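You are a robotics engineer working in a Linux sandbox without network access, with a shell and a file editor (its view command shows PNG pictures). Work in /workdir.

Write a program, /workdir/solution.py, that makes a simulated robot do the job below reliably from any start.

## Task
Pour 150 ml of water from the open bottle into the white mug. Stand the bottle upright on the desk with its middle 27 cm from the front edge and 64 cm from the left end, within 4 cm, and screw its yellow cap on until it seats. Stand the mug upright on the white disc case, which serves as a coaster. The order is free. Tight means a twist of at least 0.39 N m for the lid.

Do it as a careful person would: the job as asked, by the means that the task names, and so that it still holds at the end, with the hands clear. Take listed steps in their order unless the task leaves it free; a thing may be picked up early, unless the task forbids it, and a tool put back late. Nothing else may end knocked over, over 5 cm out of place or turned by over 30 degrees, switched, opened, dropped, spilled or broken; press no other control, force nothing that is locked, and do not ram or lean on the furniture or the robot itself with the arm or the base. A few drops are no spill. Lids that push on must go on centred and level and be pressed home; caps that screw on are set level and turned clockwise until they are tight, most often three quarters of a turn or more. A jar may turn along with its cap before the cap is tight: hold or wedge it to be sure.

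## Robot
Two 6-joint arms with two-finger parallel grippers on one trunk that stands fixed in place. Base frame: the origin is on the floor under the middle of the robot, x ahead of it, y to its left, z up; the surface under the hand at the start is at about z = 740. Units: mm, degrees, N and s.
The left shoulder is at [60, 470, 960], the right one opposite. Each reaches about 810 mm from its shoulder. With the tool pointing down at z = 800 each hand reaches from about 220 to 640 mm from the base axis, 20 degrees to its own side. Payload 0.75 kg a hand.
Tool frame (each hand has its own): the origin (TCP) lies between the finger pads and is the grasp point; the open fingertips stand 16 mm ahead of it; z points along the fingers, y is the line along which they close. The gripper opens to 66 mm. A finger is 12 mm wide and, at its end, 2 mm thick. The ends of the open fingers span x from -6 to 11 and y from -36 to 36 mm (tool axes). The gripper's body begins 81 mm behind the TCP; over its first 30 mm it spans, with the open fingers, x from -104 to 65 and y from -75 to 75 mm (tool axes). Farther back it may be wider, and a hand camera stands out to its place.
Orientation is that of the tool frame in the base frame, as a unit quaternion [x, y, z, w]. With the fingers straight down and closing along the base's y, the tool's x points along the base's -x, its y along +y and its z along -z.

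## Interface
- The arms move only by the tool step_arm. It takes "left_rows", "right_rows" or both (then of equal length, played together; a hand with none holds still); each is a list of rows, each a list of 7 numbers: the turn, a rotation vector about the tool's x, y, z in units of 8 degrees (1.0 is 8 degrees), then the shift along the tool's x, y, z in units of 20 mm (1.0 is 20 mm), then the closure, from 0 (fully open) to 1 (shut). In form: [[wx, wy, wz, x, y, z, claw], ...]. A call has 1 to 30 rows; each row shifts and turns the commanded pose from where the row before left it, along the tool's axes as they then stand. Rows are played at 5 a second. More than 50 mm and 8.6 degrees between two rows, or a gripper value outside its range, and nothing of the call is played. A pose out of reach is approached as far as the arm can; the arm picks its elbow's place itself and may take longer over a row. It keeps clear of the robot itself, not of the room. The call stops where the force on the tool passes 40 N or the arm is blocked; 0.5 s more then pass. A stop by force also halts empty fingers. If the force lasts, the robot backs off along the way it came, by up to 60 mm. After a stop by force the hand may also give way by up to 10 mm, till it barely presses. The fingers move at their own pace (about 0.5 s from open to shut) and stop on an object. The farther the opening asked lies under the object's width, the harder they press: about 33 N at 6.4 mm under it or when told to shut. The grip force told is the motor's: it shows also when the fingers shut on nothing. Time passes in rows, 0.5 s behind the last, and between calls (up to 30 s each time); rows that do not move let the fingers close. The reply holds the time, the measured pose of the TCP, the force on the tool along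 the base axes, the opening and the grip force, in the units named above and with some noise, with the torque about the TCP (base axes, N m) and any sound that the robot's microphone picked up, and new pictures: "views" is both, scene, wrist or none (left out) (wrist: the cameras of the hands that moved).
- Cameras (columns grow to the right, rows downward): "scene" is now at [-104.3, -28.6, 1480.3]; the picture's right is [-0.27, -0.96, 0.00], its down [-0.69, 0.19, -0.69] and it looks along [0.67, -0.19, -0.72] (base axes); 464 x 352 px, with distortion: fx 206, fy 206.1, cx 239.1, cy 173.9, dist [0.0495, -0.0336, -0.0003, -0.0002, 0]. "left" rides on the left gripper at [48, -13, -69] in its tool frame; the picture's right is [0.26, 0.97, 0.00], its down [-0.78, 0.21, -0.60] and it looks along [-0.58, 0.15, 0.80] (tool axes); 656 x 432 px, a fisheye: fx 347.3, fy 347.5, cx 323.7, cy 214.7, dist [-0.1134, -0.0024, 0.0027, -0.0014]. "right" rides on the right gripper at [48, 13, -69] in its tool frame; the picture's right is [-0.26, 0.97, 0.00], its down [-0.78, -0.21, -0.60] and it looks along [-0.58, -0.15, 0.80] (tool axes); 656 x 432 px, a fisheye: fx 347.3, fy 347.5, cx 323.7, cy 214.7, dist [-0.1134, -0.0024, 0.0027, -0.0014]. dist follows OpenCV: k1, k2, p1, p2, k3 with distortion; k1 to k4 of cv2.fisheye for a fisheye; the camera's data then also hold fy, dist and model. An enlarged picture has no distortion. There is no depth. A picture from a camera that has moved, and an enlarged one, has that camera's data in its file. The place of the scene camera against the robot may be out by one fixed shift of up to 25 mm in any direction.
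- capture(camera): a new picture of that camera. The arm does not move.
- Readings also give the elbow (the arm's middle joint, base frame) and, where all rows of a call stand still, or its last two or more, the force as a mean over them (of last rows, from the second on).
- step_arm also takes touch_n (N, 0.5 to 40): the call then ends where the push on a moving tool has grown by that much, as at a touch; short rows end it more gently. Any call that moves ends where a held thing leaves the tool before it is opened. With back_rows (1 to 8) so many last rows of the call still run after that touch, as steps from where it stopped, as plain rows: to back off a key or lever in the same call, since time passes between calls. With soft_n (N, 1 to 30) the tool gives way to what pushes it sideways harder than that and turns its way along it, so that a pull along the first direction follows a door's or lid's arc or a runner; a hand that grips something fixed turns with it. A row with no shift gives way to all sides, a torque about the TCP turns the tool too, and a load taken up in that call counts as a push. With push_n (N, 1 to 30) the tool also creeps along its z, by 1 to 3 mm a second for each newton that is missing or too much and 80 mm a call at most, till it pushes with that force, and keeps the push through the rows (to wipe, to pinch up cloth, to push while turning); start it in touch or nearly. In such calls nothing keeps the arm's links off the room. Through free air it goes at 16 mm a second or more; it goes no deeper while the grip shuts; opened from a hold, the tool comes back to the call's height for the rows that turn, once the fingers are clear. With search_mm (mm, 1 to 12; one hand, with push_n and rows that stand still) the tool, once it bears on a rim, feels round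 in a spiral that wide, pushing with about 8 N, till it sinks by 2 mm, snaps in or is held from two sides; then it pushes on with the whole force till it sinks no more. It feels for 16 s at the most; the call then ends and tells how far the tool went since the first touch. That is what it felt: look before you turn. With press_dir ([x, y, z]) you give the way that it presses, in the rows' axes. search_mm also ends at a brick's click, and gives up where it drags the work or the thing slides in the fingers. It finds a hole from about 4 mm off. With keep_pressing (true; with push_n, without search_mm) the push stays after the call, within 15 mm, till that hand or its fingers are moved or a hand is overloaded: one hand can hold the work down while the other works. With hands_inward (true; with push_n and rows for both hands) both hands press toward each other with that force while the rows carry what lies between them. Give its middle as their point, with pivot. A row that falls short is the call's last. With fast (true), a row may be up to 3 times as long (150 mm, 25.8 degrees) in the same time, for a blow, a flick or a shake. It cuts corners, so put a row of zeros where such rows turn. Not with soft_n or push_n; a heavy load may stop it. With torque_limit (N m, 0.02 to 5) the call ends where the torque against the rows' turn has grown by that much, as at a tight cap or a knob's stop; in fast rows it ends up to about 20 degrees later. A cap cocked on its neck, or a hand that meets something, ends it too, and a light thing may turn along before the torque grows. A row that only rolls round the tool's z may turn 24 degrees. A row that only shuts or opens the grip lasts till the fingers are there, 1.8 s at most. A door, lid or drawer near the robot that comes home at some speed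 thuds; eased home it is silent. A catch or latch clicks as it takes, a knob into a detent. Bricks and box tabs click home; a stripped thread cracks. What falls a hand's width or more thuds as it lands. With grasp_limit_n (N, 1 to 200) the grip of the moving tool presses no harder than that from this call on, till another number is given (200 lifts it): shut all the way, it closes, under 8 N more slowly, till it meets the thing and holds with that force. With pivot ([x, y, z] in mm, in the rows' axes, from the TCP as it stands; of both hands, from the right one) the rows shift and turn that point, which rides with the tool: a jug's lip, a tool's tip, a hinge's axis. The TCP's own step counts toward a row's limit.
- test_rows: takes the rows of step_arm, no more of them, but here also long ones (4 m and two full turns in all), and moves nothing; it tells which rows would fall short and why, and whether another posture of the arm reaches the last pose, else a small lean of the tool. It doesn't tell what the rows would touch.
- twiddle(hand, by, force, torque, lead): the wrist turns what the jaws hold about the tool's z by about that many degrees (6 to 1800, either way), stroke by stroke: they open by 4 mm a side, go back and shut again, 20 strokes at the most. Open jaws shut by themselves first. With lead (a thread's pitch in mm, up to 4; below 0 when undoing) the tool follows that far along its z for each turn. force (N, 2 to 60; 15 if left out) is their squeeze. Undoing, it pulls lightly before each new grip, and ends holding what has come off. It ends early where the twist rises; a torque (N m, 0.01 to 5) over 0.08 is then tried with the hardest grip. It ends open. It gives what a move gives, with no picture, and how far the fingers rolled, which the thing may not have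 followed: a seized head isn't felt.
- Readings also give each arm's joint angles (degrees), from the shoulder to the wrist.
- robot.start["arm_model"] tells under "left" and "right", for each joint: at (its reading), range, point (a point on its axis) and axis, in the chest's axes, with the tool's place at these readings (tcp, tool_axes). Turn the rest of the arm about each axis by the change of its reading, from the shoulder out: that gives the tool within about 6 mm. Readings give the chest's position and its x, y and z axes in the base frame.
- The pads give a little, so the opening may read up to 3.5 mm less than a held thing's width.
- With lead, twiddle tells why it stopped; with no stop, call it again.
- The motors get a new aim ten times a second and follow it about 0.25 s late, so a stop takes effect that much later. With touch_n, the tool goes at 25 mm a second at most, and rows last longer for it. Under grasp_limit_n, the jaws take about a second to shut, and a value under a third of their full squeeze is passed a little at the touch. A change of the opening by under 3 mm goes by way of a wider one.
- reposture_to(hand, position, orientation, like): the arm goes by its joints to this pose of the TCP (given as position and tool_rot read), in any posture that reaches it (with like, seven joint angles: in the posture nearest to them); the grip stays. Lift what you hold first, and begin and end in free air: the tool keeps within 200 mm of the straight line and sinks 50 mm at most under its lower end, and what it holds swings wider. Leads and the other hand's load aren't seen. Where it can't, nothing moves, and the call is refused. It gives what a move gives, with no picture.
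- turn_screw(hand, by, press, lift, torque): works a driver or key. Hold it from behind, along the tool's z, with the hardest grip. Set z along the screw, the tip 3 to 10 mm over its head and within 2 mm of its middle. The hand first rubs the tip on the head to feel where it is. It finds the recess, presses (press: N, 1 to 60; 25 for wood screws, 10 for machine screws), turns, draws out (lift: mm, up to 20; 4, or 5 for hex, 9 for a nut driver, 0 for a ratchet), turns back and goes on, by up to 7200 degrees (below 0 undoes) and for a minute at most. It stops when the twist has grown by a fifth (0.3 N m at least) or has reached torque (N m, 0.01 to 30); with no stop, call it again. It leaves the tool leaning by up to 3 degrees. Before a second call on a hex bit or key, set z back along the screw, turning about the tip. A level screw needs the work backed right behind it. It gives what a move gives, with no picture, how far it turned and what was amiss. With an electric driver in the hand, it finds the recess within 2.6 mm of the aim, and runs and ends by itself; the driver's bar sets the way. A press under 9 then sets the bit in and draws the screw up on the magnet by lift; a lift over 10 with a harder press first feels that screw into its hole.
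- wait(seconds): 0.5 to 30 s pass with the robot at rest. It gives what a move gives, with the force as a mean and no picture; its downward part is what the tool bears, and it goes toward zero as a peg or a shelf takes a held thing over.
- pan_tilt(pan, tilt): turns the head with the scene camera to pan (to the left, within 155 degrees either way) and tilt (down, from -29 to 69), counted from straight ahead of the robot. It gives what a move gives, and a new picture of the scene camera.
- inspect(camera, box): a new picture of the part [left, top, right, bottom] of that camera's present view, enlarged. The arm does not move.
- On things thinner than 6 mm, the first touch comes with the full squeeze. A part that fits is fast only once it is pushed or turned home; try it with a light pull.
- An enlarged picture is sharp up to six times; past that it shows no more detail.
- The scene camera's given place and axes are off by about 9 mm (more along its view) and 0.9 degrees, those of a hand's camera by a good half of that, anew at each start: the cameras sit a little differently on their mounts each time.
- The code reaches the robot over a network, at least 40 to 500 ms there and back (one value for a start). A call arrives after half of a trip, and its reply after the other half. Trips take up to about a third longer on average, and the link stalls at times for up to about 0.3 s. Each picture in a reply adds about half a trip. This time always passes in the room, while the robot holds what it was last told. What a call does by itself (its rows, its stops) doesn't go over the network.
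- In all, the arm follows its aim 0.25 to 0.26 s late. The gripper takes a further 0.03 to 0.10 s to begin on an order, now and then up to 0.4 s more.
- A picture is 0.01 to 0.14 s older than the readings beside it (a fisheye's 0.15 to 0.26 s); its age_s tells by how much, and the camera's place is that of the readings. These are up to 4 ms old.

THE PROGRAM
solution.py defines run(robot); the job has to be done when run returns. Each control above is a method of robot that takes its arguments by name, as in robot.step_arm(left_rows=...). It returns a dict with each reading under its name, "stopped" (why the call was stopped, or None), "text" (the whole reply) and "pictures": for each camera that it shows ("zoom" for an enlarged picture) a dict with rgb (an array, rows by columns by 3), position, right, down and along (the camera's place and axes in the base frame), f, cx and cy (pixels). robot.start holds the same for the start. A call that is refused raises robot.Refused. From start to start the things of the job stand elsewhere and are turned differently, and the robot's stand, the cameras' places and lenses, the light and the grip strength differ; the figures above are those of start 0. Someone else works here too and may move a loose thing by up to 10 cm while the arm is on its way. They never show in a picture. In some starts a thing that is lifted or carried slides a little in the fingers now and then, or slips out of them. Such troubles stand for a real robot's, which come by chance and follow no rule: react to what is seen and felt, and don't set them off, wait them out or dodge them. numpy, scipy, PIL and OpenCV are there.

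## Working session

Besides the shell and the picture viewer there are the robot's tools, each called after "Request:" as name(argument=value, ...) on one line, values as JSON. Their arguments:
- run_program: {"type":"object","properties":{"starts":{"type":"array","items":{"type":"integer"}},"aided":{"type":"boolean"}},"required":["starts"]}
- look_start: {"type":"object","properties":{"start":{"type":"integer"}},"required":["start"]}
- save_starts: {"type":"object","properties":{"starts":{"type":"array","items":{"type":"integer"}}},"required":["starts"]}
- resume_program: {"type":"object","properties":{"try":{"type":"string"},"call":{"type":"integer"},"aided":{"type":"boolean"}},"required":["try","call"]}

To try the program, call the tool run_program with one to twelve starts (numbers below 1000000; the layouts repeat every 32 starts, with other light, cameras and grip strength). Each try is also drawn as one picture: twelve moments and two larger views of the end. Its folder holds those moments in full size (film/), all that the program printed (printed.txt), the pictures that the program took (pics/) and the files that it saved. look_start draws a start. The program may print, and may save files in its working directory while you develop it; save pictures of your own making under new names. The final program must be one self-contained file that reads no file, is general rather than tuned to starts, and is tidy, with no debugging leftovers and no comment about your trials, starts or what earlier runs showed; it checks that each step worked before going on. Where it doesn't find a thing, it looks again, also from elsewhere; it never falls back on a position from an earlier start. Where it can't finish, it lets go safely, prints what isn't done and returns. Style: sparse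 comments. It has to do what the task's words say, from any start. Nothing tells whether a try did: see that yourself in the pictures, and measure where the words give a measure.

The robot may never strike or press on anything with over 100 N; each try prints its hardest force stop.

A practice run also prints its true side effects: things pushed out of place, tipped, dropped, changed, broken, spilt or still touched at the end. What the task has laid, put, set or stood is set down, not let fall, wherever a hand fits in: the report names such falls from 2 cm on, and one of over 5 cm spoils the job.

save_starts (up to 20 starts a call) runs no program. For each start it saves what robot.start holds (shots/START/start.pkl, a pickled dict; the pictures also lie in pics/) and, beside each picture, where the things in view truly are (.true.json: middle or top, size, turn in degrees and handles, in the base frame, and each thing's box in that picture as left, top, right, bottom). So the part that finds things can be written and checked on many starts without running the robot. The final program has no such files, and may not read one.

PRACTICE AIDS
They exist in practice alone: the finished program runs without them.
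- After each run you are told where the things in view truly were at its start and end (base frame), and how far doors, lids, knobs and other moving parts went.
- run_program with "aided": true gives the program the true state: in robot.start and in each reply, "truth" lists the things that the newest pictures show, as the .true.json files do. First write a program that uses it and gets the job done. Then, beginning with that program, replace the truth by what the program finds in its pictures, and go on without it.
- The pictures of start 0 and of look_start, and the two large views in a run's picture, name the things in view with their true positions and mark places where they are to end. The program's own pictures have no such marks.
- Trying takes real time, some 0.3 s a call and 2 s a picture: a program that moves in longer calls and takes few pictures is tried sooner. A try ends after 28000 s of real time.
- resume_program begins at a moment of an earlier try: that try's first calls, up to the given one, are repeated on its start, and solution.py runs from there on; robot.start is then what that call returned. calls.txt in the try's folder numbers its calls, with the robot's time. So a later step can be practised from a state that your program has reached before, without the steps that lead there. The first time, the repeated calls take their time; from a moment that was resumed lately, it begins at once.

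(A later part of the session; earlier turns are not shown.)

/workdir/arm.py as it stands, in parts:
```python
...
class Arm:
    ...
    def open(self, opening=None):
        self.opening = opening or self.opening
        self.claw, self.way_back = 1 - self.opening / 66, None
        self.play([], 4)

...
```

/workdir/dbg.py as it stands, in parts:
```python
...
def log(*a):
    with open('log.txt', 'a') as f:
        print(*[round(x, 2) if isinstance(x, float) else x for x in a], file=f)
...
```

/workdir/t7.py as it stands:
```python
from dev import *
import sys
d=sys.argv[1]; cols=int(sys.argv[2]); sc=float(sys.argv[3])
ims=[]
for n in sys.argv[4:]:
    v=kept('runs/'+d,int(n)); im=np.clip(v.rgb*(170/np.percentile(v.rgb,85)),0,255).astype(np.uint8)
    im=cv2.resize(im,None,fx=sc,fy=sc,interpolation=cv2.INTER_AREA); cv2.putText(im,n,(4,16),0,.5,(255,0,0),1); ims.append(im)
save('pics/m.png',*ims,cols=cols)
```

```bash
cd /workdir; cat > lg.py <<'E'
import sys,re
# lg.py RUN [from] [to] [mode: b brief, m with last move of each group, a all]
L=open('runs/'+sys.argv[1]+'/log.txt').read().split('\n')
a=sys.argv[2] if len(sys.argv)>2 else ''; n=int(sys.argv[3]) if len(sys.argv)>3 else 999; mode=sys.argv[4] if len(sys.argv)>4 else 'b'
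i0=next(i for i,l in enumerate(L) if a in l); out=[]; view=''
ismove=lambda l: l.startswith(('left #','right #'))
goal=lambda l: l.split('goal')[1].split('err')[0] if ismove(l) else None
for i,l in enumerate(L[i0:],i0):
    if l.startswith('  view'): view=l.split()[1]; continue
    if ismove(l):
        if mode=='b' and not l.split(' w ')[1].split(' ',1)[1].strip(): continue
        if mode=='m' and i+1<len(L) and goal(L[i+1])==goal(l): continue
    l=re.sub(r'\[64.0, 64.0, 213.0\]|\[32.0, 32.0, 13.0\]|np.float64|water ','',l); l=re.sub(r'\.0\b','',l); l=re.sub(r'\.([ \]])',r'\1',l); l=re.sub(r' +',' ',l).replace('[ ','[').replace(' ]',']')
    if view and l.startswith((' see',' spot','watch','gauge')): l+=' v'+view
    out.append(l[:230])
print('\n'.join(out[:n]))
E
python3 lg.py 017_start2 seat_mug 150 b
```

```text
===== seat_mug
 spot disc case [543.4 29.7 724.5] 0.9 v17
 spot bottle [465.5 -114.3 731.5] 0.6 v19
 spot mug [377.3 83.3 736.1] 0.88 v20
pinch ((14.326731872517698), ((-50.531078420444764), (-42.88416326183821), -1, 30))
 spot bottle [464.8 -113.8 732.4] 0.61 v21
 see mug [382.8 71.6 738.1] [1.3 -2.2] 0.49 in tool [-93.2 -4.1 117.9] v22
 see mug [385.3 64.5 738.2] [0.4 -1.8] 0.55 in tool [19.2 31.7 39.2] v23
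 TRUE mug [377, 61, 788] [116, 78, 95] 148 2 [739, 837] [[332, 90, 795]]
 spot mug [368.7 80.5 747.2] 0.18 v24
 spot mug [514.2 56.2 728.9] 0.23 v26
 spot mug [381.8 76.6 740.1] 0.28 v27
 spot mug [503.4 55.1 725.6] 0.2 v28
 spot disc case [542.3 29.8 725.2] 0.55 v29
 spot disc case [542.6 -28.8 725.2] 0.37 v31
 spot disc case [545.7 -45.1 721.8] 0.33 v32
 spot disc case [535.2 -102.3 734.3] 0.35 v33
 spot disc case [544.6 -12.8 732.3] 0.21 v34
 spot disc case [415.9 -3.6 729.5] 0.13 v35
 TRUE mug [374, 60, 809] [116, 78, 95] 149 4 [758, 861] [[329, 88, 815]]
 TRUE mug [530, 4, 817] [116, 78, 95] 156 5 [764, 870] [[481, 26, 823]]
 TRUE mug [535, -2, 798] [116, 78, 95] 155 0 [750, 845] [[487, 20, 806]]
 spot mug [544.4 18.4 746.4] 0.87 v37
 spot disc case [544.8 28.8 724.6] 0.84 v38
===== pour
 spot bottle [465.3 -114.3 731.7] 0.6 v40
 spot mug [544.4 18.4 746.4] 0.87 v41
 spot cap [323.9 -178.1 703] 0.79 v42
place [343.3 -13.2 734.7] [-40 80 0]
 spot bottle [465.1 -114 732.1] 0.62 v43
 spot mug [544.6 18.5 746.2] 0.85 v44
 see bottle [475.5 -150.9 740] [-0.5 1] 0.8 in tool [-97.3 -27.2 57.1] v45
 see bottle [475.6 -150.2 739.8] [-0.5 0.9] 0.78 in tool [-98.9 -3 44.9] v46
 see bottle [474.2 -149.5 740.4] [-0.3 0.8] 0.61 in tool [-67.5 1.6 -12.8] v47
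 see bottle [476.7 -146.3 739.7] [-0.9 0.3] 0.52 in tool [-103 0.8 -16.3] v48
 spot bottle [468.6 -114.1 729] 0.43 v49
bias right [13.6 -32.5 5]
 TRUE bottle [468, -142, 847] 126 0 [740, 953]
 see bottle [471.2 -147.8 740.4] [0.6 0.3] 0.52 in tool [-102.3 0.8 -19.1] v50
 see bottle [457.1 90 747.1] [1 2.1] 0.54 in tool [-102.3 1.3 -20] v51
 TRUE bottle [453, 97, 855] 105 2 [747, 963]
 spot mug [543.9 18.4 746.7] 0.83 v52
watch 0.58 ring off [0.3 -2.1 0] free [7.6 -1.5 -6.7] tilt 57.03 57.85 rim 0.63 [1.2 0.2 -1] level 38.33 0.07 v53
 TRUE bottle [467, 83, 862] 88 58 [769, 956]
 TRUE mug [535, -2, 798] [116, 78, 95] 155 0 [750, 845] [[487, 20, 806]]
watch 0.62 ring off [0.2 -1.3 0] free [7.6 -0.7 -6.8] tilt 63.45 64.2 rim 0.6 [0.8 -0 -1] level 31.84 0.06 v54
 TRUE bottle [471, 80, 869] 84 64 [784, 955]
 TRUE mug [535, -2, 798] [116, 78, 95] 155 0 [750, 845] [[487, 20, 806]]
watch 0.56 ring off [0.5 -0.6 0] free [7.4 -0.2 -6.4] tilt 69.47 70.23 rim 0.63 [-0.6 -0.2 0.5] level 39.31 0.05 v55
 TRUE bottle [477, 73, 871] 76 70 [794, 948]
 TRUE mug [535, -2, 798] [116, 78, 95] 155 0 [750, 845] [[487, 20, 806]]
watch 0.58 ring off [0.6 -0.6 0] free [7.3 -0.2 -6.2] tilt 71.46 72.28 rim 0.54 [0.4 -0.4 -0.4] level 42.7 0.06 v56
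 TRUE bottle [477, 73, 873] 74 72 [799, 947]
 TRUE mug [535, -2, 798] [116, 78, 95] 155 0 [750, 845] [[487, 20, 806]]
watch 0.58 ring off [0.1 -0.5 0] free [7.6 -0.1 -6.9] tilt 73.48 74.42 rim 0.54 [-1.5 0.3 1.4] level 45.29 0.08 v57
 TRUE bottle [477, 73, 876] 71 74 [805, 946]
 TRUE mug [535, -2, 798] [116, 78, 95] 155 0 [750, 845] [[487, 20, 806]]
watch 0.56 ring off [0.1 -0.4 0] free [7.1 0.1 -6.4] tilt 75.63 76.72 rim 0.5 [0.2 0.2 -0.3] level 37.64 0.05 v58
 TRUE bottle [477, 73, 878] 68 76 [811, 946]
 TRUE mug [535, -2, 798] [116, 78, 95] 155 0 [750, 845] [[487, 20, 806]]
watch 0.57 ring off [0 -0.5 0] free [6.8 -0.1 -6.2] tilt 76.47 77.57 rim 0.51 [0.2 -0.1 -0.3] level 38.6 0.08 v59
 TRUE bottle [477, 73, 880] 67 77 [814, 946]
 TRUE mug [535, -2, 798] [116, 78, 95] 155 0 [750, 845] [[487, 20, 806]]
watch 0.55 ring off [0.3 -0.5 0] free [6.7 -0.1 -5.8] tilt 77.33 78.44 rim 0.55 [1.7 -0.4 -1.7] level 51.05 0.07 v60
 TRUE bottle [478, 73, 881] 66 78 [817, 946]
 TRUE mug [535, -2, 798] [116, 78, 95] 155 0 [750, 845] [[487, 20, 806]]
watch 0.56 ring off [-0.1 -0.3 0] free [6.8 0.1 -6.3] tilt 78.8 79.86 rim 0.52 [-0.2 0 -0] level 39.14 0.03 v61
 TRUE bottle [478, 72, 883] 64 79 [821, 945]
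 TRUE mug [535, -2, 798] [116, 78, 95] 155 0 [750, 845] [[487, 20, 806]]
watch 0.56 ring off [0.6 -0.5 0] free [7 -0.2 -5.9] tilt 79.38 80.2 rim 0.52 [-0.1 -0.1 0] level 32.28 0.09 v62
 TRUE bottle [478, 73, 884] 63 80 [823, 945]
 TRUE mug [535, -2, 798] [116, 78, 95] 155 0 [750, 845] [[487, 20, 806]]
watch 0.57 ring off [-0.2 -0.4 0] free [6.8 -0 -6.3] tilt 80.63 81.53 rim 0.52 [0.3 0 -0.4] level 43.21 0.04 v63
 TRUE bottle [478, 73, 886] 61 81 [828, 945]
 TRUE mug [535, -2, 798] [116, 78, 95] 155 0 [750, 845] [[487, 20, 806]]
watch 0.58 ring off [-0 -0.4 0] free [6.8 -0.1 -6.2] tilt 81.59 82.45 rim 0.5 [1.3 -0.2 -1.5] level 76.31 0.03 v64
 TRUE bottle [478, 73, 888] 59 82 [831, 945]
 TRUE mug [535, -2, 798] [116, 78, 95] 155 0 [750, 845] [[487, 20, 806]]
watch 0.58 ring off [0.1 -0.2 0] free [7.2 0.2 -6.4] tilt 82.59 83.47 rim 0.48 [0.4 -0.4 -0.4] level 75.19 0.05 v65
 TRUE bottle [479, 73, 890] 57 83 [835, 945]
 TRUE mug [535, -2, 798] [116, 78, 95] 155 0 [750, 845] [[487, 20, 806]]
watch 0.56 ring off [0.2 -0.3 0] free [6.9 0.1 -6.2] tilt 83.68 84.69 rim 0.53 [-1.8 0.1 1.8] level 74.51 0.04 v66
 TRUE bottle [479, 74, 892] 55 84 [839, 945]
 TRUE mug [535, -2, 798] [116, 78, 95] 155 0 [750, 845] [[487, 20, 806]]
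watch 0.56 ring off [0.2 -0.1 0] free [7 0.3 -6.3] tilt 84.83 85.74 rim 0.56 [-0.1 -0 -0.2] level 28.75 0.04 v67
 TRUE bottle [479, 74, 892] 53 85 [841, 943]
 TRUE mug [535, -2, 798] [116, 78, 95] 155 0 [750, 845] [[487, 20, 806]]
watch 0.56 ring off [-0.6 0.1 0] free [6.7 0.5 -6.7] tilt 85.63 86.63 rim 0.56 [1.2 -0.1 -1.5] level 42.75 0.02 v68
 TRUE bottle [479, 74, 893] 51 86 [844, 943]
 TRUE mug [535, -2, 798] [116, 78, 95] 155 0 [750, 845] [[487, 20, 806]]
watch 0.56 ring off [0 -0.5 0] free [7.3 -0.1 -6.7] tilt 86.83 87.86 rim 0.58 [1.7 -0.6 -1.8] level 74.72 0.05 v69
 TRUE bottle [479, 74, 893] 49 87 [846, 941]
 TRUE mug [535, -2, 798] [116, 78, 95] 155 0 [750, 845] [[487, 20, 806]]
watch 0.56 ring off [-0.5 0.3 0] free [5.2 0.6 -5.2] tilt 87.83 89.11 rim 0.52 [2 -0.4 -2.4] level 74.03 0.04 v70
 TRUE bottle [479, 74, 895] 47 88 [850, 940]
 TRUE mug [535, -2, 798] [116, 78, 95] 155 0 [750, 845] [[487, 20, 806]]
watch 0.52 ring off [-0.5 -0.2 0] free [4.8 0.1 -4.8] tilt 89.02 90.28 rim 0.48 [1.3 -0.6 -1.3] level 82.21 0.04 v71
 TRUE bottle [479, 74, 896] 44 90 [852, 939]
 TRUE mug [535, -2, 798] [116, 78, 95] 155 0 [750, 845] [[487, 20, 806]]
watch 0.55 ring off [-0.2 0.2 0] free [5.1 0.5 -4.9] tilt 89.97 91.16 rim 0.47 [2 -0.6 -2.2] level 82.99 0.04 v72
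 TRUE bottle [479, 74, 896] 43 91 [853, 939]
 TRUE mug [535, -2, 798] [116, 78, 95] 155 0 [750, 845] [[487, 20, 806]]
watch 0.51 ring off [0.1 0.4 0] free [5.3 0.7 -4.8] tilt 91.12 92.3 rim 0.45 [0.7 -0.3 -0.7] level 83.9 0.03 v73
 TRUE bottle [479, 74, 898] 40 92 [852, 943]
 TRUE mug [535, -2, 798] [116, 78, 95] 155 0 [750, 845] [[487, 20, 806]]
watch 0.56 ring off [0.4 -0.5 0] free [7.8 -0 -6.7] tilt 70 70.71 rim 0.67 [-0.5 0 0.2] level 81.86 0.95 v74
 TRUE bottle [479, 73, 878] 77 71 [802, 954]
 TRUE mug [535, -2, 798] [116, 78, 95] 155 0 [750, 845] [[487, 20, 806]]
 see bottle [460.6 88.8 774.8] [1 1.1] 0.45 in tool [-102.6 1.5 -19.8] v75
 see bottle [354.7 -45.4 779.2] [0.6 -0.5] 0.49 in tool [-102.7 1.3 -20] v76
 TRUE bottle [351, -43, 886] 129 1 [779, 994]
 TRUE bottle [353, -42, 846] 129 0 [740, 953]
gauge 81.83 1 v77
===== close_bottle
 spot bottle [350.2 -14.8 731.7] 0.51 v79
 spot mug [545 18.4 745.9] 0.86 v80
 spot cap on the bottle [353.8 -15.2 727.7] 0.43 v81
 spot cap [324.1 -178.3 702.7] 0.82 v83
 spot bottle [349.7 -14.3 732.4] 0.55 v84
 spot mug [544.7 18.4 746.1] 0.85 v85
 see bottle [344.3 -39.8 728.4] [1.4 -2.3] 0.54 in tool [-99.8 -5.7 112.2] v86
 see bottle [347.4 -39.1 730.3] [1.2 -2.7] 0.47 in tool [-103 2.1 42.2] v87
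 see bottle [350.5 -37.6 732.6] [1.1 -2.9] 0.55 in tool [-68.3 0.3 -15.1] v88
 see bottle [353.5 -43.5 733] [0.7 -1.7] 0.44 in tool [-101 0.7 -17.2] v89
 spot bottle [355.1 -15.2 728.9] 0.47 v90
bias left [2.4 -27.7 -1.7]
 TRUE bottle [355, -42, 847] 129 0 [740, 953]
 spot cap [323.5 -178 704.1] 0.77 v91
 see cap [311.5 -197.5 727] [-0.1 0.2] 0.39 in tool [1.5 10.2 93.2] v92
MISSED the right hand's camera lost sight of the cap
 TRUE bottle [355, -43, 847] 129 0 [740, 953]
 TRUE mug [535, -2, 798] [116, 78, 95] 155 0 [750, 845] [[487, 20, 806]]
 TRUE lid [310, -200, 746] -90 0 [740, 753]
===== close_bottle
 spot bottle [351.7 -15.4 733.1] 0.55 v94
 spot mug [545.3 18.4 745.6] 0.84 v95
 spot cap on the bottle [357.8 -15.8 725.7] 0.44 v96
 spot cap [324.1 -178.2 702.6] 0.84 v98
 spot bottle [351.5 -15.1 733.3] 0.55 v99
 spot mug [545.3 18.4 745.6] 0.85 v100
 see bottle [346.1 -42.1 729.9] [1.7 -2.5] 0.54 in tool [-104 -2.5 84.4] v101
 see bottle [348.2 -41.2 731] [1.7 -2.5] 0.53 in tool [-103.7 1.9 40.2] v102
 see bottle [351.1 -39.7 733] [1.4 -2.6] 0.55 in tool [-68.1 0.9 -14.6] v103
 see bottle [355 -45.4 733.3] [0.7 -1.5] 0.44 in tool [-104.8 -0.3 -18.5] v104
 spot bottle [360.4 -16.2 724.5] 0.48 v105
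bias left [1.9 -28.6 -1.4]
 TRUE bottle [357, -43, 847] 129 0 [740, 953]
 spot cap [323.6 -178 703.8] 0.84 v106
 see cap [311.2 -197.5 727.8] [-0.2 0.3] 0.42 in tool [2.1 10.4 92.2] v107
MISSED the right hand's camera lost sight of the cap
```

```bash
cd /workdir; python3 t7.py 017_start2 3 1.2 56 64 67 70 73 74
```

```text
(no output)
```

View /workdir/pics/m.png

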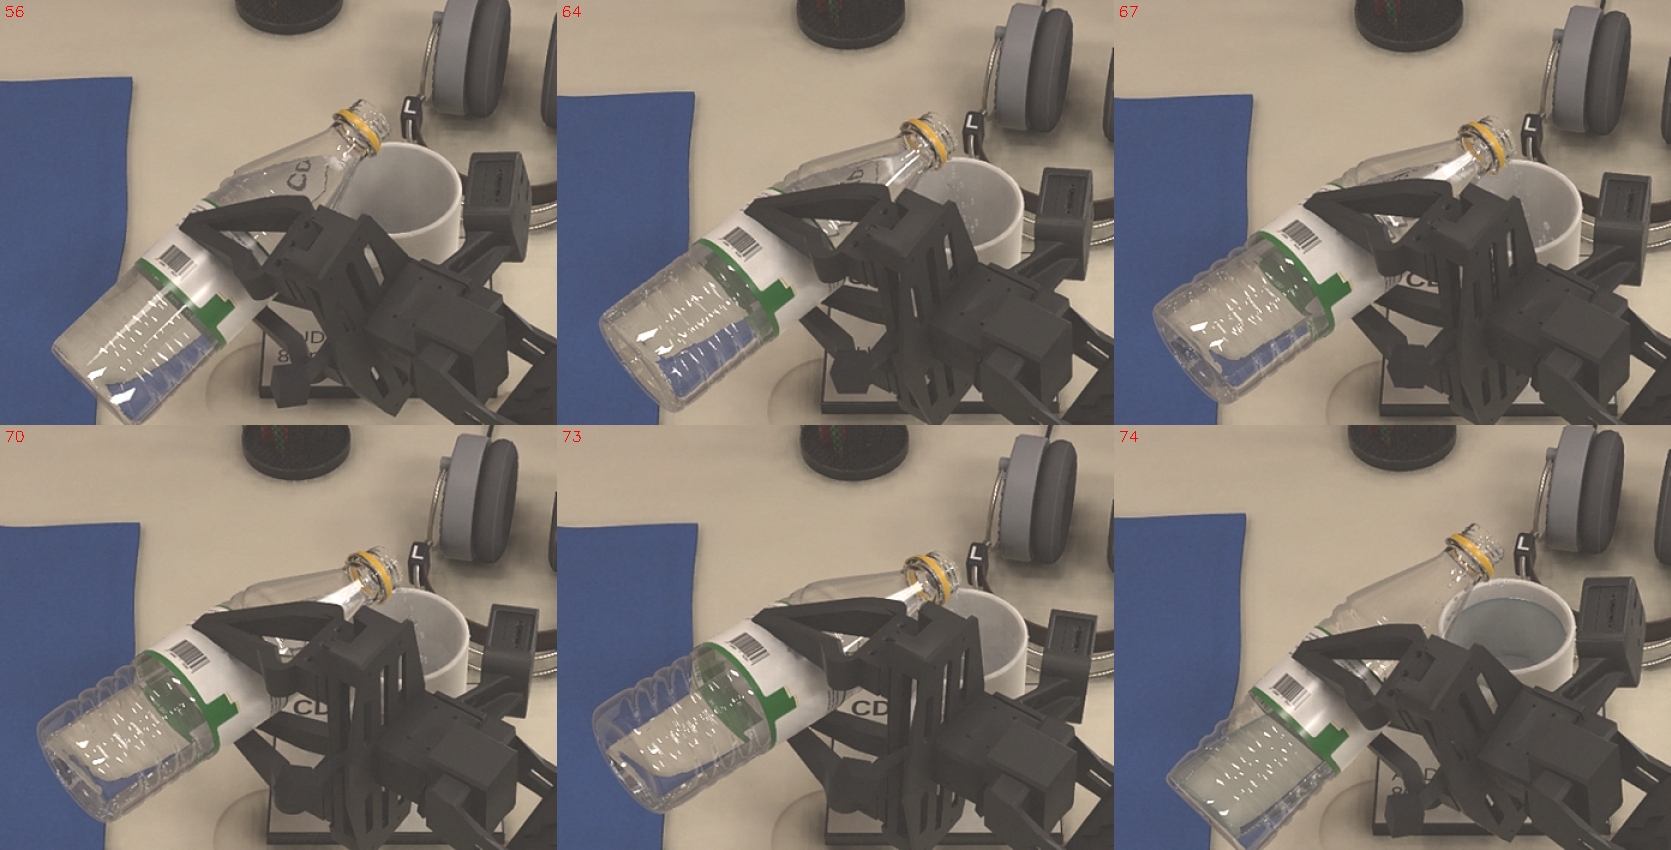

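```bash
cd /workdir; python3 t7.py 011_start2 4 0.62 9 11 12 14 15 17 18 20 21 23 24 26; grep -E "^(right|  view|[0-9])" runs/011_start2/log.txt | sed -n 20,60p | cut -c1-60 | tr '\n' ';' | sed 's/goal[^;]*;/;/g'
```

```text
  view 8 left;right t 194.2 ;  view 9 left;80 , tilt: [-0.1, 48.0];  view 10 None;  view 11 left;right t 203.1 ;  view 12 left;right t 205.3 ;right t 206.8 ;right t 208.4 ;right t 209.9 ;82 , tilt: [-0.1, 48.0];  view 13 None;  view 14 left;right t 218.0 ;  view 15 left;84 , tilt: [-0.1, 48.0];  view 16 None;  view 17 left;right t 226.5 ;  view 18 left;86 , tilt: [-0.1, 48.0];  view 19 None;  view 20 left;right t 235.0 ;  view 21 left;88 , tilt: [-0.1, 48.0];  view 22 None;  view 23 left;right t 243.7 ;  view 24 left;90 , tilt: [-0.1, 48.0];  view 25 None;  view 26 left;right t 258.2 ;  view 27 None;  view 28 left;right t 262.4 ;right t 266.0 ;right t 269.9 ;
```

View /workdir/pics/m.png

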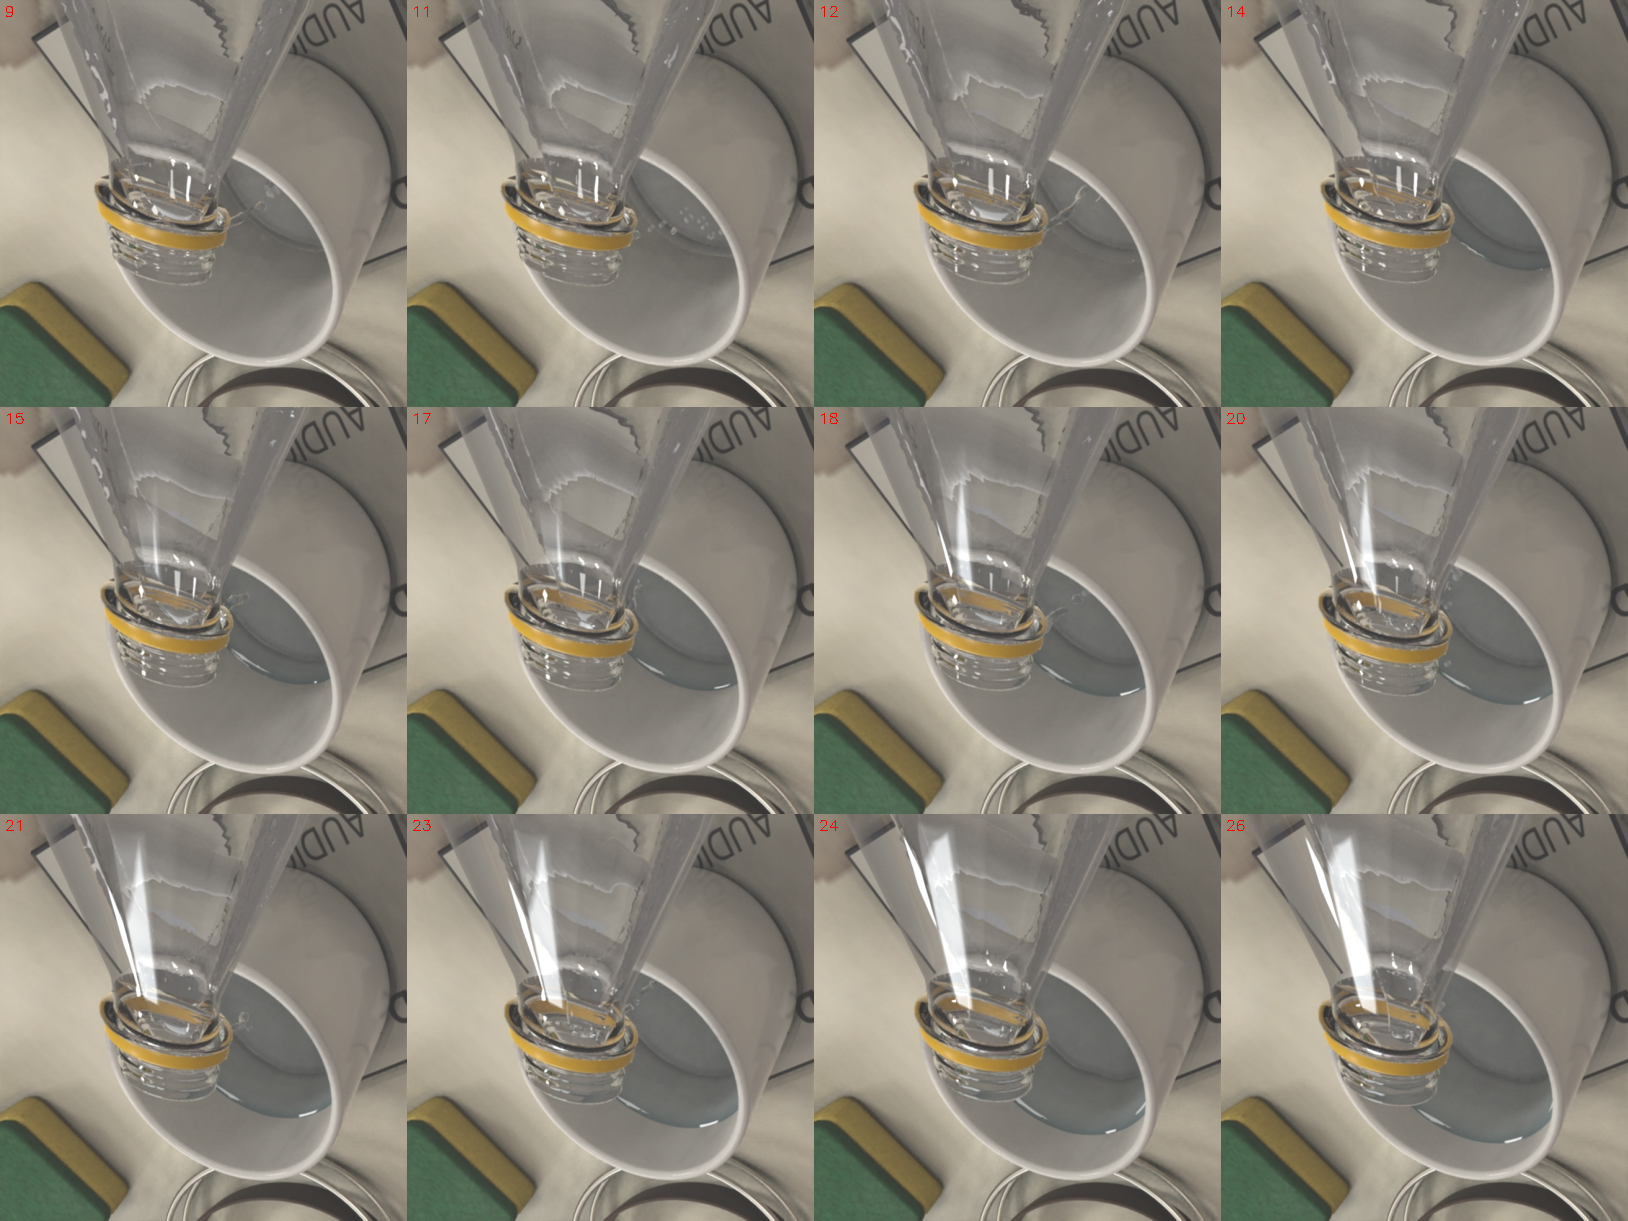

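```bash
cd /workdir && wc -l lib0.py vis.py per.py dbg.py arm.py job.py && cat lib0.py vis.py
```

```text
  109 lib0.py
  238 vis.py
   98 per.py
   48 dbg.py
  220 arm.py
  544 job.py
 1257 total
from collections import namedtuple
from itertools import product

import cv2
import numpy as np
from scipy.spatial.transform import Rotation as Rot

UP = np.array([0.0, 0.0, 1.0])


class Missed(Exception):
    pass


def check(ok, trouble):
    if not ok:
        raise Missed(trouble)


def unit(v):
    v = np.asarray(v, float)
    return v / np.linalg.norm(v, axis=-1, keepdims=True)


def turn(axis, deg):
    return Rot.from_rotvec(unit(axis) * np.radians(deg)).as_matrix()


def spun(w):
    return Rot.from_rotvec(w, degrees=True).as_matrix()


def rotvec(R):
    return Rot.from_matrix(R).as_rotvec(degrees=True)


def upright(up):
    return spun(np.degrees(np.cross(UP, up)))


def bearing(v):
    return np.degrees(np.arctan2(v[1], v[0]))


def apart(a, b):
    return np.linalg.norm((np.asarray(a) - b)[..., :2], axis=-1)


def attitude(heading, lean, roll=0.0):
    down = np.diag([-1.0, 1.0, -1.0])
    return turn(UP, heading) @ turn([0, 1, 0], -lean) @ down @ turn(UP, roll)


class View:
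    def __init__(self, pic):
        self.rgb = pic.get("rgb")
        self.p = np.array(pic["position"], float)
        self.R = Rot.from_matrix(np.array([pic["right"], pic["down"], pic["along"]], float).T).as_matrix()
        self.K = np.array([[pic["f"], 0, pic["cx"]], [0, pic.get("fy", pic["f"]), pic["cy"]], [0, 0, 1.0]])
        self.model = pic.get("model")
        self.dist = np.array(pic.get("dist", np.zeros(5)), float)
        self.cache = {}

    def blurred(self, sigma):
        sigma = round(sigma, 1)
        if sigma not in self.cache:
            if 0 not in self.cache:
                self.cache[0] = channels(self.rgb)
            self.cache[sigma] = cv2.GaussianBlur(self.cache[0], (0, 0), sigma)
        return self.cache[sigma]

    def shows(self, uv):
        return (uv > 2).all(-1) & (uv < np.array(self.rgb.shape[1::-1]) - 3).all(-1)

    def scale(self, p):
        return np.sqrt(abs(np.linalg.det(self.pixel(p + self.across(p)) - self.pixel(p))))

    def across(self, p):
        z = unit(p - self.p)
        x = unit(np.cross(self.R[:, 1], z))
        return np.array([x, np.cross(z, x)])

    def pixel(self, P):
        P = np.asarray(P, float)
        c = (P.reshape(-1, 3) - self.p) @ self.R
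        d = self.dist
        if self.model == "fisheye":
            r = np.maximum(np.hypot(c[:, 0], c[:, 1]), 1e-9)
            t = np.arctan2(r, c[:, 2])
            t2 = np.minimum(t * t, 2.2)
            xy = c[:, :2] * (t * (1 + t2 * (d[0] + t2 * (d[1] + t2 * (d[2] + t2 * d[3])))) / r)[:, None]
        else:
            xy = c[:, :2] / np.maximum(c[:, 2:], 1e-6)
            r2 = np.minimum((xy ** 2).sum(1, keepdims=True), 2.5)
            xy = xy * (1 + r2 * (d[0] + r2 * d[1]))
        return (xy * np.diag(self.K)[:2] + self.K[:2, 2]).reshape(P.shape[:-1] + (2,))

    def ray(self, uv):
        uv = np.asarray(uv, float)
        pts = uv.reshape(-1, 1, 2)
        if self.model == "fisheye":
            xy = cv2.fisheye.undistortPoints(pts, self.K, self.dist[:4])
        else:
            xy = cv2.undistortPoints(pts, self.K, self.dist)
        return unit(np.c_[xy[:, 0], np.ones(len(xy))] @ self.R.T).reshape(uv.shape[:-1] + (3,))

    def on_level(self, uv, z):
        d = self.ray(uv)
        return self.p + d * ((z - self.p[2]) / d[..., 2:])


LIGHT, GREEN, YELLOW, ANY = range(4)
FULL = np.array([0.12, 0.15, 0.25, 0.15])


def channels(rgb):
    c = np.log(rgb.astype(np.float32) + 10)
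    light = c.mean(-1)
    bright = c[light >= np.percentile(light[::4, ::4], 60)][::7]
    r, g, b = np.moveaxis(c - np.median(bright, axis=0), -1, 0)
    return np.dstack([light, np.maximum(g - np.maximum(r, b), 0), np.maximum(np.minimum(r, g) - b, 0), b - r])


def sample(img, uv):
    flat = np.clip(uv, -9999, 9999).astype(np.float32).reshape(-1, 2)
    n = len(flat)
    flat = np.pad(flat, ((0, -n % 1024), (0, 0))).reshape(-1, 1024, 2)
    out = cv2.remap(img, flat, None, cv2.INTER_LINEAR, borderMode=cv2.BORDER_REPLICATE)
    return out.reshape((-1,) + img.shape[2:])[:n].reshape(uv.shape[:-1] + img.shape[2:])


def line(a, b, inward, kind, n=12):
    a, b = np.asarray(a, float), np.asarray(b, float)
    P = a + (b - a) * np.linspace(0, 1, n)[:, None]
    return np.c_[P, np.tile(np.r_[unit(b - a), unit(inward), kind], (n, 1))]


def arc(r, z, mid, half, inward, kind, n=24):
    a = mid + np.radians(half) * (np.arange(n) + 0.5 - n / 2) * 2 / n
    out = np.c_[np.cos(a), np.sin(a), 0 * a]
    return np.c_[r * out + z * UP, np.cross(UP, out), inward[0] * out + inward[1] * UP, np.full(n, kind)]


def flanks(r, z0, z1, eye, kind, n=12):
    mid, half = facing(r, eye)
    outs = [along(np.degrees(mid) + s * half) for s in (1, -1)]
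    return np.vstack([line(r * o + z0 * UP, r * o + z1 * UP, -o, kind, n) for o in outs])


def facing(r, eye):
    return np.arctan2(eye[1], eye[0]), np.degrees(np.arccos(min(r / np.hypot(*eye[:2]), 0.95)))


def along(heading):
    return np.array([np.cos(np.radians(heading)), np.sin(np.radians(heading)), 0.0])


class Pose:
    def __init__(self, p, R=np.eye(3), score=0.0):
        self.p, self.R, self.score = np.array(p, float), R, score

    def __call__(self, P):
        return np.asarray(P, float) @ self.R.T + self.p

    def local(self, P):
        return (np.asarray(P, float) - self.p) @ self.R

    def __mul__(self, other):
        return Pose(self(other.p), self.R @ other.R)

    def inverse(self):
        return Pose(-self.p @ self.R, self.R.T)

    def moved(self, by):
        return Pose(self.p + by, self.R)

    def toward(self, other, n):
        w = rotvec(other.R @ self.R.T)
        return [Pose(self.p + (other.p - self.p) * t, spun(w * t) @ self.R) for t in np.arange(1, n + 1) / n]

    @property
    def up(self):
        return self.R[:, 2]


def outline(view, shape, pose):
    E = shape(pose.local(view.p))
    P = pose(E[:, :3])
    uv = view.pixel(P)
    t = unit(view.pixel(P + 0.1 * E[:, 3:6] @ pose.R.T) - uv + 1e-9)
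    n = np.c_[t[:, 1], -t[:, 0]]
    n *= np.where(((view.pixel(P + 0.1 * E[:, 6:9] @ pose.R.T) - uv) * n).sum(1) < 0, -1, 1)[:, None]
    return P, uv, n, E[:, 9].astype(int)


def contrast(view, img, uv, n, kind, gap):
    d = sample(img, uv + gap * n) - sample(img, uv - gap * n)
    d[..., ANY] = np.abs(d[..., LIGHT]) + np.abs(d[..., ANY])
    d = np.take_along_axis(d, np.broadcast_to(kind, d.shape[:-1])[..., None], -1)[..., 0]
    return d / FULL[kind] * view.shows(uv)


def search(view, shape, pose, shifts, step):
    P, _, n, kind = outline(view, shape, pose)
    px = max(step * view.scale(P.mean(0)), 1.4)
    img = view.blurred(0.45 * px)
    score = np.concatenate([
        np.clip(contrast(view, img, view.pixel(P + part[:, None]), n, kind, 0.6 * px), -1, 1).mean(1)
        for part in np.array_split(shifts, len(shifts) // 2000 + 1)])
    return score


def fit(views, shape, pose, slack=(30, 30, 30, 6, 6, 0), reaches=(4, 3, 2, 1.2, 0.8)):
    slack = np.maximum(np.array(slack, float), 1e-4)
    total = np.zeros(6)
    pose = Pose(pose.p, pose.R)
    for reach in reaches:
        found = [outline(v, shape, pose) for v in views]
        pivot = np.vstack([f[0] for f in found]).mean(0)
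        J, e, w, tol, seen = [], [], [], [], 0
        for view, (P, uv, n, kind) in zip(views, found):
            k = view.scale(pivot)
            px = max(reach * k, 2.0)
            s = np.linspace(-px, px, 41)
            gap = max(px / 6, 1.0)
            c = contrast(view, view.blurred(0.6 * gap), uv + s[:, None, None] * n, n, kind, gap)
            best = (np.sign(c) * np.sqrt(np.abs(c)) * (1 - 0.25 * (s[:, None] / px) ** 2 * (reach > 1.5))).argmax(0)
            G = np.stack([((view.pixel(P + 0.1 * a) - uv) * n).sum(1) * 10 / k for a in np.eye(3)], 1)
            J.append(np.c_[G, np.radians(np.cross(P - pivot, G))] @ np.kron(np.eye(2), pose.R))
            e.append(s[best] / k)
            w.append(np.clip(c[best, np.arange(len(P))], 0, 1) * (best % 40 > 0))
            tol.append(np.full(len(P), max(reach / 4, 0.6 / k)))
            seen += view.shows(uv).sum()
        J, e, w, tol = np.vstack(J), np.concatenate(e), np.concatenate(w), np.concatenate(tol)
        x = np.zeros(6)
        for widen in (4, 3, 2, 1.5, 1, 1, 1):
            W = w / (1 + ((e - J @ x) / (widen * tol)) ** 2) ** 2 / (3 * tol) ** 2
            x = np.linalg.solve(J.T * W @ J + np.diag(slack ** -2), J.T @ (W * e) - total / slack ** 2)
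        total += x
        dR = Rot.from_rotvec(pose.R @ x[3:], degrees=True).as_matrix()
        score = (w * (np.abs(e - J @ x) < 2 * tol)).sum() / max(seen, 30)
        pose = Pose(pivot + dR @ (pose.p - pivot) + pose.R @ x[:3], dR @ pose.R, score)
    return pose


def grid(*spans):
    axes = [np.arange(-round(half / step), round(half / step) + 1) * step for half, step in spans]
    return np.stack(np.meshgrid(*axes), -1).reshape(-1, len(spans)).astype(float)


def sight_grid(view, p, across, step, deep, deep_step):
    z = unit(p - view.p)
    x = unit(np.cross(view.R[:, 1], z))
    return grid((across, step), (across, step), (deep, deep_step)) @ np.array([x, np.cross(z, x), z])


def finger_shape(width):
    E = []
    for s in (1, -1):
        near, far = np.array([7.5, s * width / 2, 16]), np.array([-2.5, s * width / 2, 16])
        outer = near + [0, s * 1.55, 0]
        inner_run, outer_run = np.array([-0.352, s * 0.096, -1]), np.array([0.199, s * 0.439, -1])
        E += [line(far + inner_run, far + 20 * inner_run, [0, -s, 0], LIGHT),
              line(far + [1, 0, 0], near - [1, 0, 0], [0, -s, 0], LIGHT),
              line(outer + outer_run, outer + 20 * outer_run, [1, 0, 0.3], LIGHT)]
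    return lambda eye: np.vstack(E)


LABEL_R, LABEL_LOW, LABEL_HIGH = 32.4, 63.5, 112.4
RING_R, RING_LOW, RING_HIGH = 15.6, 198.1, 201.8


def label_shape(eye):
    mid, half = facing(LABEL_R, eye)
    half -= 4
    return np.vstack([arc(LABEL_R, LABEL_LOW, mid, half, (0, 1), GREEN, 32),
                      arc(LABEL_R, LABEL_HIGH - 1.3, mid, half, (0, 1), GREEN),
                      arc(LABEL_R, LABEL_HIGH, mid, half, (0, -1), GREEN, 12),
                      flanks(LABEL_R, LABEL_LOW + 1, LABEL_HIGH - 1, eye, ANY, 16)])


def ring_shape(eye):
    mid, half = facing(RING_R, eye)
    return np.vstack([arc(RING_R, RING_LOW, mid, half - 4, (0, 1), YELLOW, 20),
                      arc(RING_R, RING_HIGH, mid, half - 4, (0, -1), YELLOW, 20),
                      flanks(RING_R, RING_LOW + 1, RING_HIGH - 1, eye, YELLOW, 4)])


def bottle_shape(eye):
    return np.vstack([label_shape(eye), ring_shape(eye)])


MUG_R, MUG_H, MUG_WALL = 39.0, 95.0, 3.2
CASE = np.array([125.0, 142.0, 10.0])


def tube_side(C, T, radius, eye, toward, kind):
    n = unit(np.cross(T, C - eye))
    n *= np.sign((n * toward).sum(1))[:, None]
    return np.c_[C + radius * n, T, -n, np.full(len(C), kind)]


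def rim_shape(eye):
    E = arc(MUG_R - MUG_WALL / 2, MUG_H - MUG_WALL / 2, 0, 180, (1, 0), LIGHT, 64)
    C, T, out = E[:, :3], E[:, 3:6], E[:, 6:9]
    near = (out * (eye - C)).sum(1) > 0
    return np.vstack([tube_side(C, T, MUG_WALL / 2, eye, -out, LIGHT)[near],
                      tube_side(C, T, MUG_WALL / 2, eye, out, ANY)[~near],
                      arc(MUG_R - MUG_WALL + 0.3, MUG_H - 1, np.arctan2(-eye[1], -eye[0]), 80, (1, 0), LIGHT)])


def mug_shape(eye):
    return np.vstack([rim_shape(eye), flanks(MUG_R, 8, MUG_H - 6, eye, ANY, 12)])


def case_shape(eye):
    E = []
    for a, b in ((0, 1), (1, 0)):
        for s in (1, -1):
            out, run = s * np.eye(3)[a], np.eye(3)[b] * (CASE[b] / 2 - 3)
            mid = out * (CASE[a] / 2 - 0.5) + CASE[2] * UP
            E.append(line(mid - out * 0.7 - run, mid - out * 0.7 + run, -out, LIGHT, 16))
            if eye @ out > CASE[a] / 2:
                mid = mid - CASE[2] * UP
            E.append(line(mid + out * 0.5 - run, mid + out * 0.5 + run, out, LIGHT, 16))
    return np.vstack(E)


CAP_R, CAP_H = 16.0, 13.0
MOUTH, CROWN = 213.0, 218.0


def cap_shape(eye, low=0.0, high=CAP_H):
    mid, half = facing(CAP_R, eye)
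    return np.vstack([arc(CAP_R - 0.7, high - 0.4, mid + np.pi, 175 - half, (-1, 0), YELLOW),
                      arc(CAP_R, low + 0.3, mid, half - 5, (-1, 0), YELLOW),
                      flanks(CAP_R, high - CAP_H + 1, high - 2, eye, YELLOW, 4)])


def crown_shape(eye):
    return cap_shape(eye, RING_LOW, CROWN)


def collar_shape(eye):
    mid = np.arctan2(eye[1], eye[0])
    return np.vstack([arc(RING_R - 0.2, RING_LOW + 0.5, mid, 85, (-1, 0), YELLOW, 36),
                      arc(RING_R - 1.1, RING_HIGH, mid, 85, (1, 0), YELLOW, 36)])
```

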